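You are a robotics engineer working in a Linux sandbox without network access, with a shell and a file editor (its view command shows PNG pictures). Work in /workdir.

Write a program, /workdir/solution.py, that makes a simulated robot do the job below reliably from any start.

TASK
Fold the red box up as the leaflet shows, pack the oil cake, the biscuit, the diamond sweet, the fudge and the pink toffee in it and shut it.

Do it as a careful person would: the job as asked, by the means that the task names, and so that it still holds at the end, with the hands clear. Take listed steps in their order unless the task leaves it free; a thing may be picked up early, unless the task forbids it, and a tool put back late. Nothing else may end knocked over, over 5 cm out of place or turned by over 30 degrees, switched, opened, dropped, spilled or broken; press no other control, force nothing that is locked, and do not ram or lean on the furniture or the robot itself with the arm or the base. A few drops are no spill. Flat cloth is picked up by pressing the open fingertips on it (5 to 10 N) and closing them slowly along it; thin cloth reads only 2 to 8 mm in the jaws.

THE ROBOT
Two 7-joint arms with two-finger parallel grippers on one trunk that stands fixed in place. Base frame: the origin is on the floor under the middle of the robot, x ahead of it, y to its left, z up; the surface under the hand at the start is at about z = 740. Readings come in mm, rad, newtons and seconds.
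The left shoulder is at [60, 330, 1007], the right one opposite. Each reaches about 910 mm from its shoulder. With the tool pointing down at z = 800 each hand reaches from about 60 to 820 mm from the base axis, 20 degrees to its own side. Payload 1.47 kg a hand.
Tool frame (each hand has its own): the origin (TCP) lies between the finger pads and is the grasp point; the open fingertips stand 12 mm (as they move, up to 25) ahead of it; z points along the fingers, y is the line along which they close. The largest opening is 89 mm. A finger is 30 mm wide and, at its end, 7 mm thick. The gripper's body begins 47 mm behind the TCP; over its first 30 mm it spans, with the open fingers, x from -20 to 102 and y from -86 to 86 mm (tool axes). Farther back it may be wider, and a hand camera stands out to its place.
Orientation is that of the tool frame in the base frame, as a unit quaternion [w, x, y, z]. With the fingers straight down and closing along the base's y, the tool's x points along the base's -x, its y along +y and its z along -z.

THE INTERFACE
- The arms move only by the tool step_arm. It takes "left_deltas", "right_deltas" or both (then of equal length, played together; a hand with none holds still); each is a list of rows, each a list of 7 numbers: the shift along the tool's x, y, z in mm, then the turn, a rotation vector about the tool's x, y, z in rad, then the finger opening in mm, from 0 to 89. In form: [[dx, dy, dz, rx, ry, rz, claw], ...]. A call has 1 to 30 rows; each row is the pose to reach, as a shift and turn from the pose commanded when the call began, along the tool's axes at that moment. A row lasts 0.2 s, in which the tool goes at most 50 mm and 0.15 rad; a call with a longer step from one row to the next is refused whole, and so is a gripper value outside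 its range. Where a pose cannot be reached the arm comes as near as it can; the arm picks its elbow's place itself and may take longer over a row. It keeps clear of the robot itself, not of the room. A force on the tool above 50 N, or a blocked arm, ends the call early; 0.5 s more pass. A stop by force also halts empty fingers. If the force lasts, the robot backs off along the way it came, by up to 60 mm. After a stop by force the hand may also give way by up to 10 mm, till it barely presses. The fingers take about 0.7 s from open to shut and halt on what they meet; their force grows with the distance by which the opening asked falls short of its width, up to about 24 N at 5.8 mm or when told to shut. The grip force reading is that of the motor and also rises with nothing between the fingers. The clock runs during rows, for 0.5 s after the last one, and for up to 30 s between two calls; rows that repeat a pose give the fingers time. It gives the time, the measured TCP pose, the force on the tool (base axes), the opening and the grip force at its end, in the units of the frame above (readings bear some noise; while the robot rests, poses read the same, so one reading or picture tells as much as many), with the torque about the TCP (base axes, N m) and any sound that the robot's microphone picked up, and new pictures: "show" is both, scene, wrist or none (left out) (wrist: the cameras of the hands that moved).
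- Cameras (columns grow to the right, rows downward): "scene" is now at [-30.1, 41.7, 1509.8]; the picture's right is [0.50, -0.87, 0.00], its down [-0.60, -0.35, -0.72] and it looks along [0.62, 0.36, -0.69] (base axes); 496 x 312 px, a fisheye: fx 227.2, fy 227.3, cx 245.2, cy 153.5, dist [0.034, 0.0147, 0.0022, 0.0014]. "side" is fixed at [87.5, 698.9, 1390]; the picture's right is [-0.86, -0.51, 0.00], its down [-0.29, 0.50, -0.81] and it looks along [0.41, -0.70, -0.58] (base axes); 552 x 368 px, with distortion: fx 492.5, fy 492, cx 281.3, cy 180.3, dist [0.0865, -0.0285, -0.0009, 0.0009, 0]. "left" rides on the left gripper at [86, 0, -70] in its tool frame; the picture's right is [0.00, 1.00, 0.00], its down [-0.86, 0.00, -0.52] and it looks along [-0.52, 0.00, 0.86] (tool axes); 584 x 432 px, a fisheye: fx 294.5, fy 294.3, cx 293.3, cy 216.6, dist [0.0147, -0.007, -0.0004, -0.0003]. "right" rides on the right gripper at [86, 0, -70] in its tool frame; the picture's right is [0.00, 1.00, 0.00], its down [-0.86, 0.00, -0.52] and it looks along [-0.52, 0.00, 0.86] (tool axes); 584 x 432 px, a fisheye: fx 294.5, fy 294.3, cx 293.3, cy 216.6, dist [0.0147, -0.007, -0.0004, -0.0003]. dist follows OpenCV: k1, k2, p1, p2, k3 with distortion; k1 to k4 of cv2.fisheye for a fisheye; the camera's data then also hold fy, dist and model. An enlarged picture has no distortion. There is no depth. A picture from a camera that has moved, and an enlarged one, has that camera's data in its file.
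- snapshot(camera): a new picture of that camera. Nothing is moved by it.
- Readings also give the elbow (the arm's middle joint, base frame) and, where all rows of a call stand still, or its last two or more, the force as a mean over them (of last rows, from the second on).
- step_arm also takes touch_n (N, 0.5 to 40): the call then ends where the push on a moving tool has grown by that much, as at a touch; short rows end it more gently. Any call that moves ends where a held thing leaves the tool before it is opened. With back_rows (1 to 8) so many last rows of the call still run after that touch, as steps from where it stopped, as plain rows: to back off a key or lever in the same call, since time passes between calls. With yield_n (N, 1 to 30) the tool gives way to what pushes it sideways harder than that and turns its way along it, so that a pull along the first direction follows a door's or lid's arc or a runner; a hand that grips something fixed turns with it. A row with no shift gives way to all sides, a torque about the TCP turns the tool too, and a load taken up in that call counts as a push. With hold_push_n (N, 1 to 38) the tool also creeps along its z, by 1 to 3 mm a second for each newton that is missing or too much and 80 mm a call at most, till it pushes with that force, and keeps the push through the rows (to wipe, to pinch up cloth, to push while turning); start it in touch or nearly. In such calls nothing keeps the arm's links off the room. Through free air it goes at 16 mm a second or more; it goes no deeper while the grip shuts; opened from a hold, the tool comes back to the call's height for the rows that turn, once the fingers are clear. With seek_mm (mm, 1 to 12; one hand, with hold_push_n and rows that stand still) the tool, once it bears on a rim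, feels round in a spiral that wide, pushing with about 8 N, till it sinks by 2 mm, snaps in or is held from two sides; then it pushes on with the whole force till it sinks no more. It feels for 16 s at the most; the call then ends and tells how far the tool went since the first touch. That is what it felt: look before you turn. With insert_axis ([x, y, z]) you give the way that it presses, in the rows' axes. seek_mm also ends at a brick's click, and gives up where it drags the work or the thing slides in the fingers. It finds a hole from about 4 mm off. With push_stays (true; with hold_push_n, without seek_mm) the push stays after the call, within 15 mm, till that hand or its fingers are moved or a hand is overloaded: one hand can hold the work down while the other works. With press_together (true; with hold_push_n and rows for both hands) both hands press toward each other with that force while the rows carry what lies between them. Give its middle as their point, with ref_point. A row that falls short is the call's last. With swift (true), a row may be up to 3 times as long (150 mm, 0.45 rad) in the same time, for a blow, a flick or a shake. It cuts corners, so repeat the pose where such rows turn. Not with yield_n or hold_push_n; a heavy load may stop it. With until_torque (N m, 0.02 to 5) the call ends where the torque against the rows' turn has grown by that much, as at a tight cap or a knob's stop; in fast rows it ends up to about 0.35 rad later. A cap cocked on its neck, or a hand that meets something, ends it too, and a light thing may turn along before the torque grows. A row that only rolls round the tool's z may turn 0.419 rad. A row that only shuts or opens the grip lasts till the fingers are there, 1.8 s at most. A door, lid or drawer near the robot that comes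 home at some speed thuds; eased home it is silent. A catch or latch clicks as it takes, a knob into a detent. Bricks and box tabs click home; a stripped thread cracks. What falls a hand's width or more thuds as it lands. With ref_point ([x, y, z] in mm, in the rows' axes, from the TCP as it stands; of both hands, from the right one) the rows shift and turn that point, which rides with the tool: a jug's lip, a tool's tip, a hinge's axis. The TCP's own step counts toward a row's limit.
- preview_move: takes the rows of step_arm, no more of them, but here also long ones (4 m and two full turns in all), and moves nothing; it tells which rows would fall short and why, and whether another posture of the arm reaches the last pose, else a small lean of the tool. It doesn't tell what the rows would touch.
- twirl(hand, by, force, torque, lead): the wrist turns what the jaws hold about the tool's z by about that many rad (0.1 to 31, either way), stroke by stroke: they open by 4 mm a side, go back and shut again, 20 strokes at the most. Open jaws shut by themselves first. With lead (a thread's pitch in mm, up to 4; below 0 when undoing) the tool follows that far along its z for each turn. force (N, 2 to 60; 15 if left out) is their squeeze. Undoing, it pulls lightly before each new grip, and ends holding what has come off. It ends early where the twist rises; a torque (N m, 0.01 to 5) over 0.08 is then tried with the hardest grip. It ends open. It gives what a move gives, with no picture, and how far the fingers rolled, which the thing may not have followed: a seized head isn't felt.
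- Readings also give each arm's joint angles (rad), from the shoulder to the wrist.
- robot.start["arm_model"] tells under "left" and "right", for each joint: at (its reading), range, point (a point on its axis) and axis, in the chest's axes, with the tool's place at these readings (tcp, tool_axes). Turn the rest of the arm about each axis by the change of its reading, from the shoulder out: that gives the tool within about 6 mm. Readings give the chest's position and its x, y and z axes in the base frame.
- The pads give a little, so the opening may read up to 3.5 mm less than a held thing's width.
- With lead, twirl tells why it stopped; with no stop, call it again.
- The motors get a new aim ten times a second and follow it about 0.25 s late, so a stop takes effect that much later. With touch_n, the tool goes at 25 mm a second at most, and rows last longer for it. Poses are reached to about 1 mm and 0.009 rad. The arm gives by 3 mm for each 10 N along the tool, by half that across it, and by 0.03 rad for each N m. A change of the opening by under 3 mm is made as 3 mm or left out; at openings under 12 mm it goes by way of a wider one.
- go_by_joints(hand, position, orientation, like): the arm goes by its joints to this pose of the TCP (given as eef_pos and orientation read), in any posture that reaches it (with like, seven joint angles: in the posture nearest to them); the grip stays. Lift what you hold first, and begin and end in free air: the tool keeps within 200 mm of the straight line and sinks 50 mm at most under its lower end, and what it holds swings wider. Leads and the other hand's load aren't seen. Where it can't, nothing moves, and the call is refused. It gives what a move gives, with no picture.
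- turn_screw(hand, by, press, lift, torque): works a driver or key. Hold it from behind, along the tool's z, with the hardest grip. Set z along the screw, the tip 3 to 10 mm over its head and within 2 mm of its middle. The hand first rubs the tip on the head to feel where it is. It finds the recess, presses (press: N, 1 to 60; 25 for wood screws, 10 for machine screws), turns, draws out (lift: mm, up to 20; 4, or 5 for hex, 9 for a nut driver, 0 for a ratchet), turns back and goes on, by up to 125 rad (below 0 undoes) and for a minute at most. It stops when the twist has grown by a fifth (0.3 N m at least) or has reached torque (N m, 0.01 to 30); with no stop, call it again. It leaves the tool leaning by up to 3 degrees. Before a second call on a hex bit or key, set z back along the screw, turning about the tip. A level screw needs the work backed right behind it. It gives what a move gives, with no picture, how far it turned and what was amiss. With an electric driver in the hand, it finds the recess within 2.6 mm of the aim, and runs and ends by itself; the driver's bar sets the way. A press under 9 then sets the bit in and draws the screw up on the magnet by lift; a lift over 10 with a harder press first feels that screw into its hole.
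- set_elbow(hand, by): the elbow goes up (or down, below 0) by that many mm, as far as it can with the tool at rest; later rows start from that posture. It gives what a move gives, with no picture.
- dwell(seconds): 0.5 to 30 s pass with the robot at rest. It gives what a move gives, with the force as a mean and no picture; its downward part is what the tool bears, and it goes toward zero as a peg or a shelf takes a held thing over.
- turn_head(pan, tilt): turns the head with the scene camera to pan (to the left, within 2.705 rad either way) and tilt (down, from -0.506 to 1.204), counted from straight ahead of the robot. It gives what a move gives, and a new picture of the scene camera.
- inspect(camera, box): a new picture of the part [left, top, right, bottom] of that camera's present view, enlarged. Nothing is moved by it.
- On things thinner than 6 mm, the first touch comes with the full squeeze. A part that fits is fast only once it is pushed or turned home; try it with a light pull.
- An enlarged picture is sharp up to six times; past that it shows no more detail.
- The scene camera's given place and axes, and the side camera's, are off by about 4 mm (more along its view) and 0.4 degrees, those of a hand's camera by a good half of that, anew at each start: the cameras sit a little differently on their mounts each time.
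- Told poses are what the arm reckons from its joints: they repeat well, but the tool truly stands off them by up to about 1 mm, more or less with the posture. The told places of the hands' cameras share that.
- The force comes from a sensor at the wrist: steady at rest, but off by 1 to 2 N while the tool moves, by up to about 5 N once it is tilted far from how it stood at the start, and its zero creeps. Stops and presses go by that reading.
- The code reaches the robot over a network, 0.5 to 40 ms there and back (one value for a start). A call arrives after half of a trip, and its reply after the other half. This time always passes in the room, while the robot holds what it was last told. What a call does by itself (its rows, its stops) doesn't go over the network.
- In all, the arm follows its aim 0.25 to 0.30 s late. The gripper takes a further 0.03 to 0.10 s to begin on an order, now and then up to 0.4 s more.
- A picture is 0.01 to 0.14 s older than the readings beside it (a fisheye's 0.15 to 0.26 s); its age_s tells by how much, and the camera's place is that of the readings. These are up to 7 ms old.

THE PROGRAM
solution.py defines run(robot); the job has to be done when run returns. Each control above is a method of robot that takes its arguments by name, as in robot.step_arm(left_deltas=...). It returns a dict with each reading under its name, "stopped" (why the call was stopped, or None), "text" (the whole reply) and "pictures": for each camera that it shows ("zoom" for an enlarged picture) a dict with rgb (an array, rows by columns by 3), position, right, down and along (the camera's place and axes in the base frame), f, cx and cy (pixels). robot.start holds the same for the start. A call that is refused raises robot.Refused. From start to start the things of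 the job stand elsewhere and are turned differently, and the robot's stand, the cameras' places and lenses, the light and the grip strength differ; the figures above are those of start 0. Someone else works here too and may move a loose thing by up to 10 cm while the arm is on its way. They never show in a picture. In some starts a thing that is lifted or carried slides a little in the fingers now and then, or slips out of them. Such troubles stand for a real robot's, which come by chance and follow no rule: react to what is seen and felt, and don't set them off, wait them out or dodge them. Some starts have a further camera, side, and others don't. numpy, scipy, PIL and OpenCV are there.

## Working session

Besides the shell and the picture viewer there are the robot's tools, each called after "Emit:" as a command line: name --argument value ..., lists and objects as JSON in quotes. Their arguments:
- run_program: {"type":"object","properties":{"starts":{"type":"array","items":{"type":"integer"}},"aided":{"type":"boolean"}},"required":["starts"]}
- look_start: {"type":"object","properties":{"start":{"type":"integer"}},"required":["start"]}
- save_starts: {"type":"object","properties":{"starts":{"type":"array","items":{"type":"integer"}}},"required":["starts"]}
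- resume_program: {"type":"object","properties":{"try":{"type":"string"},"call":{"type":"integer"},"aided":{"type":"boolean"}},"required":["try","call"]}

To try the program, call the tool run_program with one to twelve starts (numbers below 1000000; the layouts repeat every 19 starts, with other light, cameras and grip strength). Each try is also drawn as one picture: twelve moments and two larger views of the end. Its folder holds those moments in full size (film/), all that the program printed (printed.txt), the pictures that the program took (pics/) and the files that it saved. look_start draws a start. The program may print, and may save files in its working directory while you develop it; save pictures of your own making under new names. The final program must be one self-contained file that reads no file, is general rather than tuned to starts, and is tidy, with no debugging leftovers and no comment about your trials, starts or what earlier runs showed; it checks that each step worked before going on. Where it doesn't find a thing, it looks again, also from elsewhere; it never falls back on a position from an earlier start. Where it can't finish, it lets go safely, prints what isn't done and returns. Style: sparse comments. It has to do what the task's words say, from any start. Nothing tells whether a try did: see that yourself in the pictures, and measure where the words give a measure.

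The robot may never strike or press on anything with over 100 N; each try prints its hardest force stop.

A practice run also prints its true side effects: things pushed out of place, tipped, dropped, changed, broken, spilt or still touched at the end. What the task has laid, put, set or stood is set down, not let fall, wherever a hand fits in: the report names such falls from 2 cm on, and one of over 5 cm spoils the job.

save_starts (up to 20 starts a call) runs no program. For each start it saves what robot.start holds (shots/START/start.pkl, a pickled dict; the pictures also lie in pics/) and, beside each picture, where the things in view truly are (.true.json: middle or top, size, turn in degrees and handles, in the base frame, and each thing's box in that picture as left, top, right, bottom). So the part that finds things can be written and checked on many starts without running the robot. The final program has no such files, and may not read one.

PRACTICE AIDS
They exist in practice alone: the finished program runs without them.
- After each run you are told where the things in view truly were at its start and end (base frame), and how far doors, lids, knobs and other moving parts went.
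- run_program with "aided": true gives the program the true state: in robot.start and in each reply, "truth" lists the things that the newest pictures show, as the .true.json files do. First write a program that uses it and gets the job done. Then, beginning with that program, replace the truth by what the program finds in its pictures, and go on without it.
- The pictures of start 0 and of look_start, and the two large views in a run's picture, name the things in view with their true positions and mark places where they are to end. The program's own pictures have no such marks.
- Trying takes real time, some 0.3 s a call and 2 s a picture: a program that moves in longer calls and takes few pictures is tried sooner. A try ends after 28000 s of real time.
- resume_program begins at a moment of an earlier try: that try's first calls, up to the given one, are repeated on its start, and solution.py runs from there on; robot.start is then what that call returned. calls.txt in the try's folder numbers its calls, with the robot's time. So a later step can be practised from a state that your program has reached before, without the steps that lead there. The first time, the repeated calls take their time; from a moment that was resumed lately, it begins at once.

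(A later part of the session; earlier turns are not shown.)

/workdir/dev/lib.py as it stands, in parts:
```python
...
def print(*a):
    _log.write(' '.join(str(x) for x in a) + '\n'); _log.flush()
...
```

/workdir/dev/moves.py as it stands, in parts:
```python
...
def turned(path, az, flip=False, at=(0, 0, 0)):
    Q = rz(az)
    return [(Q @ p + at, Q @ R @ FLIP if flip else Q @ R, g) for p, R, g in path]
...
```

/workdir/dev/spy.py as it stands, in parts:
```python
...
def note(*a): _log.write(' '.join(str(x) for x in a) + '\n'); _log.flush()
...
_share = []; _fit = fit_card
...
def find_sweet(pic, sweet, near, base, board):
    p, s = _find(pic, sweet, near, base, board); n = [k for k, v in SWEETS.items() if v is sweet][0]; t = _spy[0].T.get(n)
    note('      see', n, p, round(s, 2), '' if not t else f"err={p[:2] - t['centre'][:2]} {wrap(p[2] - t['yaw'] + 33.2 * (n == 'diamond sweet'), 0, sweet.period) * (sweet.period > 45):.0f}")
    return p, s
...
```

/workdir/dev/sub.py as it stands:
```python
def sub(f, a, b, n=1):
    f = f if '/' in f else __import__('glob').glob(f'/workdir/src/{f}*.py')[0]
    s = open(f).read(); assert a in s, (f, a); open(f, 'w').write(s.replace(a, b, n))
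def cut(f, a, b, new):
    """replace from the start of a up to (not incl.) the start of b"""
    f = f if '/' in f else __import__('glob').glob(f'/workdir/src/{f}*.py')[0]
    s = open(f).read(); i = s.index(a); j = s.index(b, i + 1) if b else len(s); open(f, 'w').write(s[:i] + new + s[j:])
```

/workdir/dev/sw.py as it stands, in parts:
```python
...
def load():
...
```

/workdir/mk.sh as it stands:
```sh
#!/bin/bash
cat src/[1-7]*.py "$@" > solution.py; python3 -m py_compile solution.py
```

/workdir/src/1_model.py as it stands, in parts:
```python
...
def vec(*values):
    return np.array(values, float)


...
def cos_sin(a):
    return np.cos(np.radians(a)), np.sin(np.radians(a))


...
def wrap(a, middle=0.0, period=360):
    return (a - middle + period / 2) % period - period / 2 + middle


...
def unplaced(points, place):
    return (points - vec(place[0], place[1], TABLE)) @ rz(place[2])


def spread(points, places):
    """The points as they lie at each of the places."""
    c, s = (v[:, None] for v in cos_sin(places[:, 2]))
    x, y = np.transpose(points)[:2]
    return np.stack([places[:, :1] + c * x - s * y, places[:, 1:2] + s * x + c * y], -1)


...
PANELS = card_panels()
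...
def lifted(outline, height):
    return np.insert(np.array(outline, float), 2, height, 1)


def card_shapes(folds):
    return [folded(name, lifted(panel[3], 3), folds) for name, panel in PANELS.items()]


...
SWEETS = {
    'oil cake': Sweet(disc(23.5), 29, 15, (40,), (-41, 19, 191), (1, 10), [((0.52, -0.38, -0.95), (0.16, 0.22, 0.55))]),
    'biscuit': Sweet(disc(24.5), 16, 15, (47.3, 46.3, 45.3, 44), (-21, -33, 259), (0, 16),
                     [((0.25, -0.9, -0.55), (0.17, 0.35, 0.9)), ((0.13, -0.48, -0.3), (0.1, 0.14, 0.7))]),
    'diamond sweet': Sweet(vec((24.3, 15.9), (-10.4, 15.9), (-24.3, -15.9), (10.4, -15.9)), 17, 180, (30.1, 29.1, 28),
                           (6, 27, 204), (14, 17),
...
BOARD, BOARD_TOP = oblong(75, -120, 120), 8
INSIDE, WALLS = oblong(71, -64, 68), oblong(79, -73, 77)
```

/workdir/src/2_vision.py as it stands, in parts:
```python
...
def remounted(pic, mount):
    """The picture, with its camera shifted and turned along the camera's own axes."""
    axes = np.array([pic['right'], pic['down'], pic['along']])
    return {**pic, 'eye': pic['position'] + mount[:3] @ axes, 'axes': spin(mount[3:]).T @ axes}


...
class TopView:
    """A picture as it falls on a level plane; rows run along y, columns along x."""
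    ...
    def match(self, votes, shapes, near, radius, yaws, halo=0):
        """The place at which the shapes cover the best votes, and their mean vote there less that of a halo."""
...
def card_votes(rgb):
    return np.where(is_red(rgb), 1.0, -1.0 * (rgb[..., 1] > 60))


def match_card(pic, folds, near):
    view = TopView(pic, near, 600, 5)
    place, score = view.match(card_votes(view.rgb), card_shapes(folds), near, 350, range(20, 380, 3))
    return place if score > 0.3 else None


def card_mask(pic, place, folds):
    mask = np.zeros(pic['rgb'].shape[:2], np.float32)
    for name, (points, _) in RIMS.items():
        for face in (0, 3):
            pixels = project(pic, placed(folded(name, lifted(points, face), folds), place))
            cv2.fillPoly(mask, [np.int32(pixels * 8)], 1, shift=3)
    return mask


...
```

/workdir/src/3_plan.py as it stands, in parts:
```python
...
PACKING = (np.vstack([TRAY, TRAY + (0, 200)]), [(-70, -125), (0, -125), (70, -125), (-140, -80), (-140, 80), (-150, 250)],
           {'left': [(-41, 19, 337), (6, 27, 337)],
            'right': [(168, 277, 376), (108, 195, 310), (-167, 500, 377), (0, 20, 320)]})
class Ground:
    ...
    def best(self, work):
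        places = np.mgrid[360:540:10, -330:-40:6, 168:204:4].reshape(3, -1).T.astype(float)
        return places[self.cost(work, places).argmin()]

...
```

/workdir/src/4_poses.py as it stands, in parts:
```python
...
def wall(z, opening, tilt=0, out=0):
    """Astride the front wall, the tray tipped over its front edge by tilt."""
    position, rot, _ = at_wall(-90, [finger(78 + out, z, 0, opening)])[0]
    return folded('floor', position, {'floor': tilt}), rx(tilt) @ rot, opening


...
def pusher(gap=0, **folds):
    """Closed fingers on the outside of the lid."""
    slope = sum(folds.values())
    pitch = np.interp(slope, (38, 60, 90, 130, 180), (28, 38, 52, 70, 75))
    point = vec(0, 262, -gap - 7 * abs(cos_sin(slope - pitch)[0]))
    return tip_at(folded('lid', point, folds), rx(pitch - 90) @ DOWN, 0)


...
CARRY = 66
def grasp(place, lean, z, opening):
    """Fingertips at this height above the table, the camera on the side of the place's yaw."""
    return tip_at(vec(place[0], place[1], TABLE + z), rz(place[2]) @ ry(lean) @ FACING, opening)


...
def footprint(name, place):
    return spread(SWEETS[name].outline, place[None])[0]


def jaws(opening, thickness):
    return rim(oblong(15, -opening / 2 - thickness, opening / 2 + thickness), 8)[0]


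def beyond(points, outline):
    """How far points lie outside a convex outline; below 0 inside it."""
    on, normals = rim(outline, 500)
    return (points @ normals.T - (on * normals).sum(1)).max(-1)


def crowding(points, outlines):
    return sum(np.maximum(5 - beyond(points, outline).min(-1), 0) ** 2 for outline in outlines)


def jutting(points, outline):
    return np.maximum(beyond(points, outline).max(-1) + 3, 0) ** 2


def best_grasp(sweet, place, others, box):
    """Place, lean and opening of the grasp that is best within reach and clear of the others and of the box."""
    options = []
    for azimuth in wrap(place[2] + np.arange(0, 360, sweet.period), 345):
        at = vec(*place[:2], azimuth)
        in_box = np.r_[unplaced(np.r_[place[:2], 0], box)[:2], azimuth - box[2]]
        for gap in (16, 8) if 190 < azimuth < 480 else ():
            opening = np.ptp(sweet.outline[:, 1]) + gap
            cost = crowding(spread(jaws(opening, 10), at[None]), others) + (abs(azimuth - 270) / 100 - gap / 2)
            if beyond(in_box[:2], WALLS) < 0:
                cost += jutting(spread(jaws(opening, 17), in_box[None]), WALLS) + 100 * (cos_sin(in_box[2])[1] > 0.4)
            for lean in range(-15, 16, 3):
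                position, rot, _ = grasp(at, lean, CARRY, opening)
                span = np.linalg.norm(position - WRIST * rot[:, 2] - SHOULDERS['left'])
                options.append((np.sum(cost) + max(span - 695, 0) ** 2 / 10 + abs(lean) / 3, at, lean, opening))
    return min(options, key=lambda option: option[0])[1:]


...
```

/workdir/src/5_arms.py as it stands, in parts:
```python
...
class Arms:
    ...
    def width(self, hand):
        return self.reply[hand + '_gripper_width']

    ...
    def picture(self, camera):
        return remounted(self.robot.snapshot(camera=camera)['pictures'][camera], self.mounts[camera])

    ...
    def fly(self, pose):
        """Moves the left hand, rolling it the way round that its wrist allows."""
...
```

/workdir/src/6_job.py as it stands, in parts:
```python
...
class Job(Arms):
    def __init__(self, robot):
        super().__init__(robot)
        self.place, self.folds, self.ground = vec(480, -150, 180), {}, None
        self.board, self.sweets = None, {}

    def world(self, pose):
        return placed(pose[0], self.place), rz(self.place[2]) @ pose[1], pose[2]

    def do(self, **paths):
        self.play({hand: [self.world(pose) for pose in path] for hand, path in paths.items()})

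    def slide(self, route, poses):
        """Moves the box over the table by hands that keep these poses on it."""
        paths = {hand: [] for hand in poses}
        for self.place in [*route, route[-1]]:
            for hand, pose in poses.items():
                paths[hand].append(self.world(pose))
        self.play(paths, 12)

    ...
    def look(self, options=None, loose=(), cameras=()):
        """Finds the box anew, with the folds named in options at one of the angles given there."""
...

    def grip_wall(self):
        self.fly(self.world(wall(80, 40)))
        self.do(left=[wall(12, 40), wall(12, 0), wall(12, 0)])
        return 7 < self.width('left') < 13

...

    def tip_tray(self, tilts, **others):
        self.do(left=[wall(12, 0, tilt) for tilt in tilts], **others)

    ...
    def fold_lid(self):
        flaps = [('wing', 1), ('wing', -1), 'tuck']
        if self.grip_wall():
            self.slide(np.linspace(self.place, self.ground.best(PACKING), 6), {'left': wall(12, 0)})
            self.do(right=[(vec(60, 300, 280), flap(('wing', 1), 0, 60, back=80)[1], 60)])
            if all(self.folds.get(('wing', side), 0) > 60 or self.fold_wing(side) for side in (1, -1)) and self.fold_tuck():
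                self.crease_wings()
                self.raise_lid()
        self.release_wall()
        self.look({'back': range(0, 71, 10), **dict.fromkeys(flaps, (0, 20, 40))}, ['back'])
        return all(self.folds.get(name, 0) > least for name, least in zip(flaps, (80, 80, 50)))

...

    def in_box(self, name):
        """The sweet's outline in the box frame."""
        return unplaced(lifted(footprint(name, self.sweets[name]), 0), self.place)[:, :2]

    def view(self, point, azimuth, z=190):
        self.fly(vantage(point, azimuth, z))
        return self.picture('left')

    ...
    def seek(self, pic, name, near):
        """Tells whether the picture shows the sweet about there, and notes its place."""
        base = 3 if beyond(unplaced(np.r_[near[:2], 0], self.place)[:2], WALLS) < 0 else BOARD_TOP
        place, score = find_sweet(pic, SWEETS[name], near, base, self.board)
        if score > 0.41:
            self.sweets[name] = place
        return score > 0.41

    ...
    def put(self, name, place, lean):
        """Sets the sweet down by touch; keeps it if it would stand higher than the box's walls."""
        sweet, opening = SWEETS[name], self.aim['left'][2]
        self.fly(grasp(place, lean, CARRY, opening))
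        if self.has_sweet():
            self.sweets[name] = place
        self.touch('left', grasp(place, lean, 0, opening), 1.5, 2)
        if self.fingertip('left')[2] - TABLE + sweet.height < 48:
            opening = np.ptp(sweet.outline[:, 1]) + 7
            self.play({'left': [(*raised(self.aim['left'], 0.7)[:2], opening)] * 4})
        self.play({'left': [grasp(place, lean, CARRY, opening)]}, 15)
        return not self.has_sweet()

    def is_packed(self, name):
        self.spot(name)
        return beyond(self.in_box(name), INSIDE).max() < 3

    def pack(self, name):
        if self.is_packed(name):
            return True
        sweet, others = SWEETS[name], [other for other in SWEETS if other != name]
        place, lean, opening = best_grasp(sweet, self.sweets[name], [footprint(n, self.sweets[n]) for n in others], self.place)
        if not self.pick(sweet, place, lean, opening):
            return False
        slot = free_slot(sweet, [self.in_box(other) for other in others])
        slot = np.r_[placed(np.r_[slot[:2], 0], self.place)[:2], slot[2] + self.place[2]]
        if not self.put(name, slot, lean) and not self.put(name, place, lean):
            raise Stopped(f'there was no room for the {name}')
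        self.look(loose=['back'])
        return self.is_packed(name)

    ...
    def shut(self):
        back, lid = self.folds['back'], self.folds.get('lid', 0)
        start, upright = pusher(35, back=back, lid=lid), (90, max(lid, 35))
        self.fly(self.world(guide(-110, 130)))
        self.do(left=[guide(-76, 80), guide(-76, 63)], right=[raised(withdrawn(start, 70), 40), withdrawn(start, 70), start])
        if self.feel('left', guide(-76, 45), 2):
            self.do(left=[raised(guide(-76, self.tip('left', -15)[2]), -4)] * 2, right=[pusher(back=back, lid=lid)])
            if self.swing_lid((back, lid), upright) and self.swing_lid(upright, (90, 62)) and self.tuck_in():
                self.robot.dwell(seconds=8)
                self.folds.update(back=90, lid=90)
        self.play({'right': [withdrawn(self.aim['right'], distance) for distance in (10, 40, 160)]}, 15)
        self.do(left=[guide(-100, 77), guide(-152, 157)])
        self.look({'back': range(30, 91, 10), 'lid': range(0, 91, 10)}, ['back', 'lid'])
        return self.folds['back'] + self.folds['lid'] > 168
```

```bash
cd /workdir; cat > /tmp/p.py <<'E'
import sys; sys.path.insert(0,'dev')
from sub import *
cut('2', "def match_card(", "def card_mask(", """def match_card(pic, folds, near):
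    \"\"\"The flat blank may lie any way round; once folded, it is sought about as it was turned.\"\"\"
    view, place = TopView(pic, near, 600, 5), vec(*near[:2], near[2] if folds else 200)
    for turn in (45 if folds else 180, 9):
        yaws = place[2] + np.arange(-turn, turn + 1, 3)
        place, score = view.match(card_votes(view.rgb), card_shapes(folds), place, 350, yaws)
    return place if score > 0.3 else None


""")
sub('4', """            if beyond(in_box[:2], WALLS) < 0:
                cost += jutting(spread(jaws(opening, 17), in_box[None]), WALLS) + 100 * (cos_sin(in_box[2])[1] > 0.4)
""", """            fingers = spread(jaws(opening, 17), in_box[None])
            if beyond(in_box[:2], WALLS) < 0:
                cost += jutting(fingers, WALLS) + 100 * (cos_sin(in_box[2])[1] > 0.4)
            else:
                cost += crowding(fingers, [PANELS['floor'][3]])
""")
sub('6', "        self.board, self.sweets = None, {}\n", "        self.board, self.sweets, self.in_box = None, {}, {}\n")
cut('6', "    def grip_wall(self):", "    def tip_tray(", """    def grip_wall(self, z, opening):
        self.fly(self.world(wall(80, opening)))
        self.do(left=[wall(z, opening), wall(z, 0), wall(z, 0)])
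        return 7 < self.width('left') < 13

    def drag_tray(self, z):
        self.slide(np.linspace(self.place, self.ground.best(PACKING), 6), {'left': wall(z, 0)})

    def release_wall(self, z):
        self.do(left=[wall(z, 30)] * 3 + [wall(90, 30)])

    def fetch_tray(self):
        \"\"\"Brings a tray that has been moved back within reach, by a grip above the sweets.\"\"\"
        if (np.abs(self.place - self.ground.best(PACKING)) > (25, 25, 6)).any():
            if self.grip_wall(34, 30):
                self.drag_tray(34)
            self.release_wall(34)
            self.look(loose=['back'])

""")
sub('6', """        if self.grip_wall():
            self.slide(np.linspace(self.place, self.ground.best(PACKING), 6), {'left': wall(12, 0)})
""", """        if self.grip_wall(12, 40):
            self.drag_tray(12)
""")
sub('6', "        self.release_wall()\n", "        self.release_wall(12)\n")
cut('6', "    def in_box(self, name):", "    def view(", """    def is_over_box(self, place):
        return beyond(unplaced(np.r_[place[:2], 0], self.place)[:2], WALLS) < 0

    def sees_box(self):
        \"\"\"Tells whether the left camera finds the box where it was.\"\"\"
        place, _, _, share = fit_card([self.picture('left')], self.place, self.folds)
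        return share > 0.25 and (np.abs(place - self.place) < (10, 10, 6)).all()

""")
sub('6', """        base = 3 if beyond(unplaced(np.r_[near[:2], 0], self.place)[:2], WALLS) < 0 else BOARD_TOP
        place, score = find_sweet(pic, SWEETS[name], near, base, self.board)
        if score > 0.41:
            self.sweets[name] = place
""", """        place, score = find_sweet(pic, SWEETS[name], near, 3 if self.is_over_box(near) else BOARD_TOP, self.board)
        if score > 0.41:
            self.sweets[name] = place
            self.in_box[name] = unplaced(lifted(footprint(name, place), 0), self.place)[:, :2]
""")
sub('6', """        \"\"\"Sets the sweet down by touch; keeps it if it would stand higher than the box's walls.\"\"\"
        sweet, opening = SWEETS[name], self.aim['left'][2]
        self.fly(grasp(place, lean, CARRY, opening))
""", """        \"\"\"Sets the sweet down by touch; keeps it if the box has gone, or if it would stand higher than its walls.\"\"\"
        sweet, opening = SWEETS[name], self.aim['left'][2]
        self.fly(grasp(place, lean, CARRY, opening))
        if self.is_over_box(place) and not self.sees_box():
            return False
""")
sub('6', "beyond(self.in_box(name), INSIDE)", "beyond(self.in_box[name], INSIDE)")
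sub('6', "[self.in_box(other) for other in others]", "[self.in_box[other] for other in others if other in self.in_box]")
sub('6', """    def pack(self, name):
""", """    def pack(self, name):
        self.fetch_tray()
""")
sub('6', """        start, upright = pusher(35, back=back, lid=lid), (90, max(lid, 35))
""", """        start, upright = pusher(35, back=back, lid=lid), (90, max(lid, 35))
        if lid < 30:
            self.fetch_tray()
""")
E
python3 /tmp/p.py
cat > dev/mover.py <<'E'


_pack = Job.pack
_cases = [('biscuit', (-12, -80, 8)), ('fudge', (75, 20, -10)), ('pink toffee', (-70, -30, 12)), ('diamond sweet', (30, -40, -15)), ('fudge', (20, 25, 3)), ('oil cake', (60, -70, 15)), (None, 0), (None, 0)]
def _moved(self, name):
    case = _cases[int(abs(self.robot.start['left_eef_pos'][0] * 10 + self.robot.start['right_eef_pos'][1] * 10)) % len(_cases)]
    if name == case[0] and not getattr(self, 'was_moved', 0):
        self.was_moved, old = 1, self.place.copy()
        note('   == MOVER', case)
        self.grip_wall(34, 30); self.slide(np.linspace(old, old + case[1], 6), {'left': wall(34, 0)}); self.release_wall(34)
        self.do(left=[wall(160, 30)])
        self.place = old
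    return _pack(self, name)
Job.pack = _moved
_sees = Job.sees_box
def _sees2(self):
    r = _sees(self); note('   == sees_box', r, _share[-1], _last[0] - self.place); return r
Job.sees_box = _sees2
_last = [0]; _fit2 = fit_card
def fit_card(*a, **k):
    r = _fit2(*a, **k); _last[0] = r[0]; return r
E
sed -i 's/def fs(pic, *sweet, *near, *base)/def fs(pic, sweet, near, base, board)/' dev/mock.py; grep -n "def fs" dev/mock.py; ./mk.sh dev/spy.py dev/mover.py;  timeout 300 python3 dev/mock.py 0 | tail -8 | cut -c1-200
cat > dev/dbg.py <<'E'
import sys; sys.path.insert(0,'dev')
from tone import *
for f in sorted(glob.glob('runs/0[67][90]*/data.pkl')):
  for d in pickle.load(open(f,'rb')):
    if d['cam']!='scene': continue
    pic=remounted(d['pic'],np.zeros(6)); b=d['all']['red box']; true=vec(*b['centre'][:2],b['yaw'])
    e=match_card(pic,d['folds'],d['place'])-true; e[2]=wrap(e[2]); print(f[5:17],d['n'],len(d['folds']),e.round(),end=' | ')
E
python3 dev/dbg.py
```

```text
62:    def fs(pic, sweet, near, base, board):
   == sees_box True 0.74 [-0.4 -0.2  0. ]
   == put ('oil cake', array([ 461. , -143.7,  374.8]), 0) -> False [ 418.8 -127.5  183.8]   
   == put ('oil cake', array([423., 190., 272.]), 0) -> False [ 418.8 -127.5  183.8]   
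   == let_go () -> None [ 418.8 -127.5  183.8]   
   == let_go () -> None [ 414.4 -125.4  184.6]   
real 8
Gave up: could not pack the oil cake. Not done: pack the oil cake, pack the biscuit, pack the diamond sweet, pack the fudge, pack the pink toffee, shut the box
0 645 {}
069_start190 4 0 [-3. 12. -2.] | 069_start190 167 9 [-7. 11.  1.] | 069_start190 190 9 [-4. 10.  1.] | 069_start190 216 9 [-5.  9.  2.] | 069_start191 4 0 [ 4. -6.  0.] | 069_start192 4 0 [-6. -1.  0.] | 069_start193 4 0 [-2.  8.  0.] | 069_start194 4 0 [10. 14. -1.] | 069_start195 4 0 [3. 6. 0.] | 069_start196 4 0 [-3.  9. -2.] | 069_start197 4 0 [ 1. -3.  0.] | 069_start198 4 0 [8. 7. 0.] | 069_start199 4 0 [8. 6. 1.] | 069_start201 4 0 [15.  0. -1.] | 069_start204 4 0 [18. -7.  0.] | 070_start190 4 0 [-3. 12. -2.] | 070_start191 4 0 [ 4. -6.  0.] | 070_start191 294 13 [ 2. -4. -2.] | 070_start192 4 0 [-6. -1.  0.] | 070_start200 4 0 [ 9. -4.  0.] | 070_start202 4 0 [4. 2. 0.] | 070_start203 4 0 [-2.  3.  1.] | 070_start205 4 0 [-9. -1.  0.] | 070_start206 4 0 [-7. -3.  2.] | 070_start207 4 0 [ 4. -6.  1.] | 070_start208 4 0 [ 0. -4.  0.] | 070_start214 4 0 [8. 1. 0.] | 070_start218 4 0 [-2.  0.  1.] | 
```

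```bash
cd /workdir && wc -l src/*.py solution.py && cat dev/mover.py && cat src/6_job.py
```

```text
   179 src/1_model.py
   198 src/2_vision.py
    89 src/3_plan.py
   221 src/4_poses.py
   121 src/5_arms.py
   543 src/6_job.py
    14 src/7_run.py
  1472 solution.py
  2837 total


_pack = Job.pack
_cases = [('biscuit', (-12, -80, 8)), ('fudge', (75, 20, -10)), ('pink toffee', (-70, -30, 12)), ('diamond sweet', (30, -40, -15)), ('fudge', (20, 25, 3)), ('oil cake', (60, -70, 15)), (None, 0), (None, 0)]
def _moved(self, name):
    case = _cases[int(abs(self.robot.start['left_eef_pos'][0] * 10 + self.robot.start['right_eef_pos'][1] * 10)) % len(_cases)]
    if name == case[0] and not getattr(self, 'was_moved', 0):
        self.was_moved, old = 1, self.place.copy()
        note('   == MOVER', case)
        self.grip_wall(34, 30); self.slide(np.linspace(old, old + case[1], 6), {'left': wall(34, 0)}); self.release_wall(34)
        self.do(left=[wall(160, 30)])
        self.place = old
    return _pack(self, name)
Job.pack = _moved
_sees = Job.sees_box
def _sees2(self):
    r = _sees(self); note('   == sees_box', r, _share[-1], _last[0] - self.place); return r
Job.sees_box = _sees2
_last = [0]; _fit2 = fit_card
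def fit_card(*a, **k):
    r = _fit2(*a, **k); _last[0] = r[0]; return r
# ---------------------------------------------------------------- the job

class Job(Arms):
    def __init__(self, robot):
        super().__init__(robot)
        self.place, self.folds, self.ground = vec(480, -150, 180), {}, None
        self.board, self.sweets, self.in_box = None, {}, {}

    def world(self, pose):
        return placed(pose[0], self.place), rz(self.place[2]) @ pose[1], pose[2]

    def do(self, **paths):
        self.play({hand: [self.world(pose) for pose in path] for hand, path in paths.items()})

    def slide(self, route, poses):
        """Moves the box over the table by hands that keep these poses on it."""
        paths = {hand: [] for hand in poses}
        for self.place in [*route, route[-1]]:
            for hand, pose in poses.items():
                paths[hand].append(self.world(pose))
        self.play(paths, 12)

    def feel(self, hand, pose, force):
        return self.touch(hand, self.world(pose), force)

    def tip(self, hand, x=0):
        return unplaced(self.fingertip(hand, x), self.place)

    def attempt(self, what, step, *args):
        for _ in range(5):
            try:
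                if step(*args):
                    return
            except Stopped:
                self.let_go()
                self.look()
        raise Unfinished(f'could not {what}')

    def let_go(self):
        """Sets down a sweet that is held, opens both hands a little and takes them up and away."""
        for hand in ('right', 'left'):
            with suppress(Stopped, self.robot.Refused):
                self.aim[hand] = (*self.pose(hand), self.aim[hand][2])
                self.strained.add(hand)
                if hand == 'left' and self.has_sweet():
                    self.touch(hand, raised(self.aim[hand], -100), 1.5)
                free = (*self.aim[hand][:2], min(self.width(hand) + 10, 89))
                self.play({hand: [free] * 3 + [withdrawn(free, 50), raised(withdrawn(free, 50), 70)]}, 20)

    # ------------------------------------------------------------ looking

    def stand_aside(self):
        self.swing('left', (vec(300, 480, 1050), rz(90) @ DOWN, 89))
        self.swing('right', (vec(280, -520, 1050), FACING, 89))

    def find_card(self):
        self.stand_aside()
        for pan, tilt in ((-0.2, 0.95), (-0.7, 0.9), (0.4, 0.9)):
            self.reply = self.robot.turn_head(pan=pan, tilt=tilt)
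            pic = self.picture('scene')
            place = match_card(pic, self.folds, self.place)
            if place is not None:
                self.place = place
                self.ground = self.ground or Ground(pic, place)
                return
        raise Unfinished('the red box was not found')

    def calibrate(self, hand):
        """Finds how a hand's camera sits on its mount, from four views of the flat blank."""
        sign, pics = 1 if hand == 'right' else -1, []
        middle = placed(vec(0, 90 * sign, 270), self.place)
        self.stand_aside()
        for x, y, azimuth in ((-130, 60, 120), (50, 60, 120), (50, -30, 10), (-20, -130, -100)):
            way = middle + vec(x, sign * y, 0) - SHOULDERS[hand]
            position = SHOULDERS[hand] + way * min(1, 600 / np.linalg.norm(way))
            position[0] = min(position[0], 540)
            pose = position, rz(sign * azimuth - 180) @ DOWN, 89
            self.play({hand: [pose] * 3})
            pics.append(self.picture(hand))
        self.stand_aside()
        place, _, mount, share = fit_card(pics, self.place, self.folds, calibrate=True)
        if share > 0.6:
            self.ground.corner += np.clip(place[:2] - self.place[:2], -10, 10)
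            self.place, self.mounts[hand] = place, mount
        else:
            self.find_card()
        return share > 0.6

    def park(self):
        paths = {}
        for hand, y in (('left', -170), ('right', 200)):
            position, rot, opening = self.aim[hand]
            position, rot = unplaced(position, self.place), rz(-self.place[2]) @ rot
            position[2] = max(position[2], 110)
            azimuth = bearing(rot[:, 0]) if hand == 'left' else 90
            paths[hand] = [(position, rot, opening)] + [(vec(0, y, 200), rz(azimuth - 90) @ ACROSS, 89)] * 3
        self.do(**paths)

    def turn_left(self, azimuth):
        """Turns the parked left hand, so that its camera stands at this azimuth of the box frame."""
        pose = self.world((vec(0, -170, 200), rz(azimuth - 90) @ ACROSS, 89))
        if abs(wrap(bearing(pose[1][:, 0]) - bearing(self.aim['left'][1][:, 0]))) > 30 or self.is_twisted('left'):
            self.swing('left', pose)

    def overview(self):
        if not self.folds.get('back'):
            self.park()
            return self.picture('right')
        if not np.allclose(self.aim['right'][0], self.world(AWAY)[0], atol=30):
            here = unplaced(self.aim['right'][0], self.place)
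            self.do(right=[(vec(here[0], max(here[1], 330), 300), AWAY[1], 89), AWAY])
        return self.view(placed(vec(66, 40, 0), self.place), self.place[2] + 180, 260)

    def look(self, options=None, loose=(), cameras=()):
        """Finds the box anew, with the folds named in options at one of the angles given there."""
        for _ in range(2):
            pics = [self.overview(), *map(self.picture, cameras)]
            place, folds = self.place, self.folds
            for _ in range(2):
                place, folds, _, share = fit_card(pics, place, guess_folds(pics, place, folds, options or {}), loose)
            if share > 0.5:
                self.place, self.folds = place, folds
                return
            self.find_card()
        raise Unfinished('the red box does not look as it should')

    # ------------------------------------------------------------ the tray

    def arrange(self):
        """Strokes the blank along with both hands' fingertips, to where both hands can work on it."""
        press = {'left': tip_at(vec(0, -100, 0), rx(12) @ ACROSS, 0, x=-15), 'right': tip_at(vec(0, 190, 0), ACROSS, 0)}
        spots, goal = np.array([pose[0] for pose in press.values()]), self.ground.best(FOLDING)
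        for _ in range(14):
            now, best = self.ground.cost(FOLDING, np.array([self.place, goal]))
            if now < best + 20:
                return
            start, route = self.place, self.ground.route(self.place, goal)
            travel = [np.linalg.norm(placed(spots, place) - placed(spots, start), axis=1).max() for place in route]
            route = route[:max(2, np.searchsorted(np.maximum.accumulate(travel), 100))]
            self.do(**{hand: [raised(pose, z) for z in (40, 15, 7, 4, 2, 0)] for hand, pose in press.items()})
            self.slide(start + (route - start) * OVERSTROKE, press)
            self.do(**{hand: [raised(pose, z) for z in (5, 30)] for hand, pose in press.items()})
            self.place = start + (route[-1] - start) * 0.9
            self.look()
        raise Unfinished('could not slide the blank into reach')

    @contextmanager
    def holding(self, hand, pose, pushes=(9, 17, 24, 28)):
        """Presses the box's floor down, in stages that each take out the sideways load."""
        if not self.feel(hand, raised(pose, -8), 2):
            raise Stopped("the box's floor was not felt")
        strain = self.pose(hand)[1][:, 2] * pushes[-1] * 0.8
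        for push in pushes:
            sideways = self.force(hand) * (1, 1, 0)
            strain += sideways
            self.sync(hand)
            position, rot, opening = self.aim[hand]
            self.play({hand: [(position + sideways * t, rot, opening) for t in (0.5, 1, 1, 1, 1)]},
                      hold_push_n=push, push_stays=True)
        try:
            yield
        finally:
            self.sync(hand)
            here = self.aim[hand]
            self.aim[hand] = (here[0] + strain, *here[1:])
            self.play({hand: [(here[0] + strain / 2, *here[1:])] + [raised(here, z) for z in (0, 8, 20, 20)]})
            self.sync(hand)

    def bite(self, hand, azimuth, edge, force):
        """Slides a pad along the table into a flap's edge till it grips; gives the pad's x and z, or None."""
        def pad(x, z):
            return at_wall(azimuth, [finger(x, z, 6, 40, 1)])[0]

        idle, outward = self.force(hand), rz(self.place[2] + azimuth)[:, 0]
        self.feel(hand, pad(edge + 8, -5), 1.5)
        x, z = edge - 4.5, self.tip(hand)[2] - 3.6
        if z > 1.5:
            return None
        self.do(**{hand: [pad(edge + d, z) for d in (6, 3, -0.5, -4.5, -4.5, -4.5)]})
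        for _ in range(3):
            missing = force - (self.force(hand) - idle) @ outward
            if abs(missing) < 1:
                break
            x -= np.clip(missing / 1.4, -3, 5)
            self.do(**{hand: [pad(x, z)] * 3})
        return (x, z) if (self.force(hand) - idle) @ outward > force / 2 else None

    def lift_side(self, hand, azimuth):
        """Opens a side by the friction of a pad on its edge, far enough for a finger to get under it."""
        def pad(x, z):
            return at_wall(azimuth, [finger(81.5 + x, z, 6, 40, 1)])[0]

        def felt():
            return rz(-azimuth) @ self.tip(hand) + vec(20.8 - 81.5, 0, -2)

        def arc(angles):
            self.do(**{hand: [pad(radius * c, z + 1.5 * min(1, s * 10) + (radius + 3) * s)
                              for c, s in zip(*cos_sin([*angles, angles[-1]]))]})

        grip = self.bite(hand, azimuth, 131.5, 12.5)
        if not grip:
            return False
        error = felt()[0] - 49
        self.place[:2] += rz(self.place[2] + azimuth)[:2, 0] * error
        radius, z = grip[0] - error - 81.5, grip[1]
        arc(np.linspace(4, 32, 8))
        arc(np.linspace(32, 84 - bearing(felt()[::2]), 7)[1:])
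        self.do(**{hand: [pad(30, 38.5), pad(38, 39), pad(57, 36)]})
        return True

    def fold_side(self, side):
        worker, helper, azimuth = ('left', 'right', 0) if side > 0 else ('right', 'left', 180)
        name, hold = ('side', side), holder(side, -20 * side, 0, 0)
        start = at_wall(azimuth, [finger(139.5, 5, 6, 40, 1)])[0]
        flat = self.folds.get(name, 0) < 12
        self.turn_left(90 * side)
        self.do(**{helper: [raised(hold, 60), raised(hold, 4)], worker: [raised(start, 90)] + [start] * 2 * flat})
        with self.holding(helper, hold):
            if not flat or self.lift_side(worker, azimuth):
                self.do(**{worker: at_wall(azimuth, crease_path())})
                self.folds.update({name: 88, ('ear', side, 1): -17, ('ear', side, -1): -17})
            self.do(**{worker: [raised(start, 90)]})
        self.look({name: range(0, 101, 10)}, [name])
        return self.folds[name] > 80

    def fold_ear(self, side, end):
        worker, helper = ('right', 'left')[::end]
        name, hold = ('ear', side, end), holder(-end, -20 * side, -30 * end, 60)
        approach, sweep, release = ear_path(side, end)
        self.turn_left(-90 * end)
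        self.do(**{helper: [raised(hold, 70), raised(hold, 4)], worker: approach})
        with self.holding(helper, hold, (9, 17, 24)):
            self.do(**{worker: sweep})
            pinched = self.width(worker) < 30
            self.do(**{worker: release})
        self.folds[name], before = 82, self.place
        self.look({name: range(-60, 41, 10)}, [('side', 1), ('side', -1)], ['left'] * (end < 0))
        return pinched and self.folds[name] > 60 and (np.abs(self.place - before) < (6, 6, 3)).all()

    def lift_front(self):
        hold, start = holder(1, 0, 35, 50), at_wall(-90, [finger(194, 5, 6, 40, 1)])[0]
        self.turn_left(180)
        self.do(right=[raised(hold, 70), raised(hold, 4)], left=[raised(start, 90), start, start])
        with self.holding('right', hold):
            grip = self.bite('left', -90, 186, 10)
            for path in scoop_path(*grip) if grip else ():
                self.do(left=at_wall(-90, path))
            if not grip:
                self.do(left=[raised(start, 90)])
        self.folds.update(front=21 * bool(grip), top=5, inner=5)
        self.look({'front': range(0, 41, 10)}, ['front'])
        return self.folds['front'] > 10

    def roll_front(self):
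        hold, path = holder(1, 0, 35, 50), at_wall(-90, roll_path())
        self.turn_left(180)
        self.do(right=[raised(hold, 70), raised(hold, 4)], left=[raised(path[0], 80), path[0]])
        with self.holding('right', hold):
            self.do(left=path)
            home = any(self.pinch_home(out) for out in (4, 6, 8))
            self.do(left=[wall(8, 12)] * 2 + [wall(z, 70, out=-22) for z in (8, 8, 8, 90)])
            home = home and self.lock_tabs()
        if home:
            self.folds.update(dict.fromkeys(['front', 'top', 'inner', ('side', 1), ('side', -1)], 90))
        self.look(None if home else dict.fromkeys(('front', 'top', 'inner'), range(0, 91, 10)))
        return home

    def pinch_home(self, out):
        """Lifts the inner wall a little as the jaws close on it, for its tabs scrape over the floor."""
        self.do(left=[wall(9, 0, out=2)] * 2 + [wall(11, 0, out=out)] * 3 + [wall(8, 0, out=1)] * 2)
        return 7 < self.width('left') < 13

    def lock_tabs(self):
        """Presses the front wall's top down, which snaps the inner wall's tabs into their slots."""
        self.do(left=[wall(90, 0), wall(70, 0), wall(62, 0)])
        if not self.feel('left', wall(45, 0), 3):
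            self.do(left=[wall(80, 0)])
            return False
        self.do(left=[wall(z, 0) for z in (50, 46, 42, 38) for _ in range(4)])
        height = self.tip('left')[2]
        self.do(left=[wall(60, 0), wall(80, 0)])
        return 49 < height < 54.5

    def fold_tray(self):
        self.find_card()
        self.attempt('see the blank clearly', self.calibrate, 'right')
        self.look()
        self.arrange()
        self.attempt('see the blank clearly', self.calibrate, 'left')
        self.look()
        for side in (1, -1):
            self.attempt('fold a side up', self.fold_side, side)
        for end in (1, -1):
            for side in (-1, 1):
                self.attempt('fold an ear in', self.fold_ear, side, end)
        self.attempt('lift the front flap', self.lift_front)
        self.attempt('roll the front wall over', self.roll_front)

    # ------------------------------------------------------------ the lid

    def grip_wall(self, z, opening):
        self.fly(self.world(wall(80, opening)))
        self.do(left=[wall(z, opening), wall(z, 0), wall(z, 0)])
        return 7 < self.width('left') < 13

    def drag_tray(self, z):
        self.slide(np.linspace(self.place, self.ground.best(PACKING), 6), {'left': wall(z, 0)})

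    def release_wall(self, z):
        self.do(left=[wall(z, 30)] * 3 + [wall(90, 30)])

    def fetch_tray(self):
        """Brings a tray that has been moved back within reach, by a grip above the sweets."""
        if (np.abs(self.place - self.ground.best(PACKING)) > (25, 25, 6)).any():
            if self.grip_wall(34, 30):
                self.drag_tray(34)
            self.release_wall(34)
            self.look(loose=['back'])

    def tip_tray(self, tilts, **others):
        self.do(left=[wall(12, 0, tilt) for tilt in tilts], **others)

    def take_flap(self, name):
        """Grips a wing or the tuck flap and raises the lid by it; a lid that lies low is tipped up first."""
        back, angle = self.folds.get('back', 0), self.folds.get(name, 0)
        tilt = (30 - back) * (back < 27)
        opening, back = (60, back) if tilt else (89, max(back + 5, 35))
        start = flap(name, angle, opening, floor=tilt, back=back)
        self.do(right=[raised(withdrawn(start, 100), 60)])
        if tilt:
            self.tip_tray(np.linspace(0, tilt, 8))
        self.do(right=[withdrawn(start, 80), start] + [flap(name, angle, 0, floor=tilt, back=back)] * 2)
        held = 1.5 < self.width('right') < 6
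        if not held:
            self.do(right=[start, start, withdrawn(start, 80)])
        if tilt:
            steps = np.linspace(0, 1, 7)
            follow = [flap(name, angle, 0, floor=tilt * (1 - t), back=back + (50 - back) * t) for t in steps]
            self.tip_tray(tilt * (1 - steps), **{'right': follow} if held else {})
        return held

    def fold_wing(self, side):
        name = ('wing', side)
        if not self.take_flap(name):
            return False
        back, angle = 50 if side > 0 else 45, self.folds.get(name, 0)
        if self.folds.get('back', 0) < 27:
            self.do(right=[flap(name, angle, 0, back=a) for a in [*range(50, 90, 7), *[90] * 12, *range(85, 50, -7)]])
            self.folds['back'] = 32
        self.do(right=[flap(name, a, 4, back=back) for a in [angle] * 3 + [*np.linspace(angle, 90, 12)]])
        self.do(right=[flap(name, a, 0, back=back) for a in [90, 90, *np.linspace(90, 132, 8), *[132] * 8]])
        held = self.width('right') > 1.5
        free = flap(name, 75, 40, back=back)
        self.do(right=[flap(name, a, 4, back=back) for a in np.linspace(132, 75, 7)] + [free, free, withdrawn(free, 90)])
        self.folds[name] = 72 * held
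        return held

    def fold_tuck(self):
        if not self.take_flap('tuck'):
            return False
        angles = [*np.linspace(self.folds.get('tuck', 0), 105, 11), *[105] * 25]
        self.do(right=[flap('tuck', a, 0, back=np.interp(a, (0, 60, 105), (35, 25, 5))) for a in angles])
        held = self.width('right') > 1.5
        free = flap('tuck', 62, 50, back=15)
        self.do(right=[flap('tuck', *a[:2], back=a[2]) for a in np.linspace((100, 0, 6), (62, 0, 15), 6)]
                + [free, free, withdrawn(free, 70)])
        self.folds.update(tuck=60 * held, back=13)
        return held

    def crease_wings(self):
        """The wings only slip in past the side walls if they lean a little inward."""
        self.do(right=[(vec(0, 260, 200), ACROSS, 0)] + wing_path(1) + wing_path(-1) + [(vec(0, 330, 200), DOWN, 0)])
        self.folds.update({('wing', 1): 92, ('wing', -1): 92})

    def raise_lid(self):
        """Tips the tray to get under the lid, and creases the back wall so that the lid stays up."""
        start = pusher(30, floor=25, back=8)
        self.do(right=[raised(withdrawn(start, 70), 40)])
        self.tip_tray(np.linspace(0, 25, 7), right=[withdrawn(start, 70)])
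        self.do(right=[start, pusher(15, floor=25, back=13), pusher(floor=25, back=13)])
        tilts = np.linspace(25, 0, 6)
        self.tip_tray(tilts, right=[pusher(floor=tilt, back=45 - 1.28 * tilt) for tilt in tilts])
        self.do(right=[pusher(back=back, lid=lid) for back, lid in [*np.linspace((45, 0), (90, 15), 10), *[(90, 15)] * 15]])
        self.do(right=[pusher(gap, back=back, lid=lid) for gap, back, lid in np.linspace((0, 90, 15), (15, 40, 5), 7)])
        self.do(right=[withdrawn(pusher(35, back=40), 70)])
        self.folds['back'] = 40

    def fold_lid(self):
        flaps = [('wing', 1), ('wing', -1), 'tuck']
        if self.grip_wall(12, 40):
            self.drag_tray(12)
            self.do(right=[(vec(60, 300, 280), flap(('wing', 1), 0, 60, back=80)[1], 60)])
            if all(self.folds.get(('wing', side), 0) > 60 or self.fold_wing(side) for side in (1, -1)) and self.fold_tuck():
                self.crease_wings()
                self.raise_lid()
        self.release_wall(12)
        self.look({'back': range(0, 71, 10), **dict.fromkeys(flaps, (0, 20, 40))}, ['back'])
        return all(self.folds.get(name, 0) > least for name, least in zip(flaps, (80, 80, 50)))

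    # ------------------------------------------------------------ the sweets

    def has_sweet(self):
        return self.width('left') > 14 and self.reply['left_grasp_force'] > 1.2

    def is_over_box(self, place):
        return beyond(unplaced(np.r_[place[:2], 0], self.place)[:2], WALLS) < 0

    def sees_box(self):
        """Tells whether the left camera finds the box where it was."""
        place, _, _, share = fit_card([self.picture('left')], self.place, self.folds)
        return share > 0.25 and (np.abs(place - self.place) < (10, 10, 6)).all()

    def view(self, point, azimuth, z=190):
        self.fly(vantage(point, azimuth, z))
        return self.picture('left')

    def find_sweets(self):
        for point in (vec(560, 150), vec(450, 300), vec(700, 100), vec(450, 0)):
            self.board = find_board(self.view(point, 200, 280), point)
            if self.board is not None:
                self.sweets = dict.fromkeys(SWEETS, self.board)
                return
        raise Unfinished('the board with the sweets was not found')

    def seek(self, pic, name, near):
        """Tells whether the picture shows the sweet about there, and notes its place."""
        place, score = find_sweet(pic, SWEETS[name], near, 3 if self.is_over_box(near) else BOARD_TOP, self.board)
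        if score > 0.41:
            self.sweets[name] = place
            self.in_box[name] = unplaced(lifted(footprint(name, place), 0), self.place)[:, :2]
        return score > 0.41

    def spot(self, name):
        """Looks for a sweet where it was last, from other sides, and then all along the way to the box."""
        last = self.sweets[name]
        views = [(last, 0), (last, -70), (last, 70)] + [(point, 0) for point in np.linspace(self.place, self.board, 4)]
        while views:
            point, turn = views.pop(0)
            near_box = np.linalg.norm(point[:2] - self.place[:2]) < 130
            pic = self.view(point, (self.place[2] + 200 if near_box else 270) + turn)
            if not self.seek(pic, name, point):
                continue
            for other, place in self.sweets.items():
                if other != name and np.linalg.norm(place[:2] - point[:2]) < 130:
                    self.seek(pic, other, place)
            if np.linalg.norm(self.sweets[name][:2] - point[:2]) < 45 or len(views) < 2:
                return
            views[0] = (self.sweets[name], turn)
        raise Unfinished(f'the {name} was not found')

    def squeeze(self, sweet):
        """Closes the jaws by steps till they hold the sweet lightly."""
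        position, rot, _ = self.aim['left']
        for opening in sweet.grips:
            self.play({'left': [(position, rot, opening + gap) for gap in (5, 5, 0, 0)]})
            if self.reply['left_grasp_force'] > 2.8:
                break
        return self.has_sweet()

    def pick(self, sweet, place, lean, opening):
        self.fly(grasp(place, lean, CARRY, opening))
        self.play({'left': [grasp(place, lean, 45, opening)]})
        self.touch('left', grasp(place, lean, -3, opening), 2, 2.5)
        z, held = self.fingertip('left')[2] - TABLE + 2.5, False
        if z < 18:
            around = (*grasp(place, lean, z, sweet.grips[0])[:2], opening)
            self.play({'left': [around] * 2})
            held = self.squeeze(sweet)
            if not held:
                self.play({'left': [around] * 3})
        self.play({'left': [grasp(place, lean, height, self.aim['left'][2]) for height in (z + 3, z + 12, CARRY)]}, 25)
        return held

    def put(self, name, place, lean):
        """Sets the sweet down by touch; keeps it if the box has gone, or if it would stand higher than its walls."""
        sweet, opening = SWEETS[name], self.aim['left'][2]
        self.fly(grasp(place, lean, CARRY, opening))
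        if self.is_over_box(place) and not self.sees_box():
            return False
        if self.has_sweet():
            self.sweets[name] = place
        self.touch('left', grasp(place, lean, 0, opening), 1.5, 2)
        if self.fingertip('left')[2] - TABLE + sweet.height < 48:
            opening = np.ptp(sweet.outline[:, 1]) + 7
            self.play({'left': [(*raised(self.aim['left'], 0.7)[:2], opening)] * 4})
        self.play({'left': [grasp(place, lean, CARRY, opening)]}, 15)
        return not self.has_sweet()

    def is_packed(self, name):
        self.spot(name)
        return beyond(self.in_box[name], INSIDE).max() < 3

    def pack(self, name):
        self.fetch_tray()
        if self.is_packed(name):
            return True
        sweet, others = SWEETS[name], [other for other in SWEETS if other != name]
        place, lean, opening = best_grasp(sweet, self.sweets[name], [footprint(n, self.sweets[n]) for n in others], self.place)
        if not self.pick(sweet, place, lean, opening):
            return False
        slot = free_slot(sweet, [self.in_box[other] for other in others if other in self.in_box])
        slot = np.r_[placed(np.r_[slot[:2], 0], self.place)[:2], slot[2] + self.place[2]]
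        if not self.put(name, slot, lean) and not self.put(name, place, lean):
            raise Stopped(f'there was no room for the {name}')
        self.look(loose=['back'])
        return self.is_packed(name)

    # ------------------------------------------------------------ shutting

    def push(self, **paths):
        """Tells whether the hands got through their paths without meeting resistance."""
        return not self.play({hand: [*map(self.world, path)] for hand, path in paths.items()}, 5, touch_n=10)

    def swing_lid(self, start, end):
        return self.push(right=[pusher(back=back, lid=lid) for back, lid in np.linspace(start, end, 8)])

    def tuck_in(self):
        """Leads the tuck flap down behind the front wall, against which it then springs and holds the lid."""
        self.do(right=[clasp(62, 262 - 52 * t, 89 * t, 70) for t in np.linspace(0, 1, 10)] + [clasp(62)] * 2)
        around = [guide(-80, 68), guide(-112, 80), guide(-125, 112, 35), guide(-105, 138, 40)]
        self.do(left=around + [tucker(62, tuck) for tuck in np.linspace(30, 122, 12)])
        lids = np.linspace(62, 81, 12)
        if not self.push(left=map(tucker, lids), right=map(clasp, lids)):
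            return False
        self.do(left=[guide(-80, 65), guide(-100, 77)])
        return self.push(right=map(clasp, np.linspace(81, 92, 6)))

    def shut(self):
        back, lid = self.folds['back'], self.folds.get('lid', 0)
        start, upright = pusher(35, back=back, lid=lid), (90, max(lid, 35))
        if lid < 30:
            self.fetch_tray()
        self.fly(self.world(guide(-110, 130)))
        self.do(left=[guide(-76, 80), guide(-76, 63)], right=[raised(withdrawn(start, 70), 40), withdrawn(start, 70), start])
        if self.feel('left', guide(-76, 45), 2):
            self.do(left=[raised(guide(-76, self.tip('left', -15)[2]), -4)] * 2, right=[pusher(back=back, lid=lid)])
            if self.swing_lid((back, lid), upright) and self.swing_lid(upright, (90, 62)) and self.tuck_in():
                self.robot.dwell(seconds=8)
                self.folds.update(back=90, lid=90)
        self.play({'right': [withdrawn(self.aim['right'], distance) for distance in (10, 40, 160)]}, 15)
        self.do(left=[guide(-100, 77), guide(-152, 157)])
        self.look({'back': range(30, 91, 10), 'lid': range(0, 91, 10)}, ['back', 'lid'])
        return self.folds['back'] + self.folds['lid'] > 168
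```

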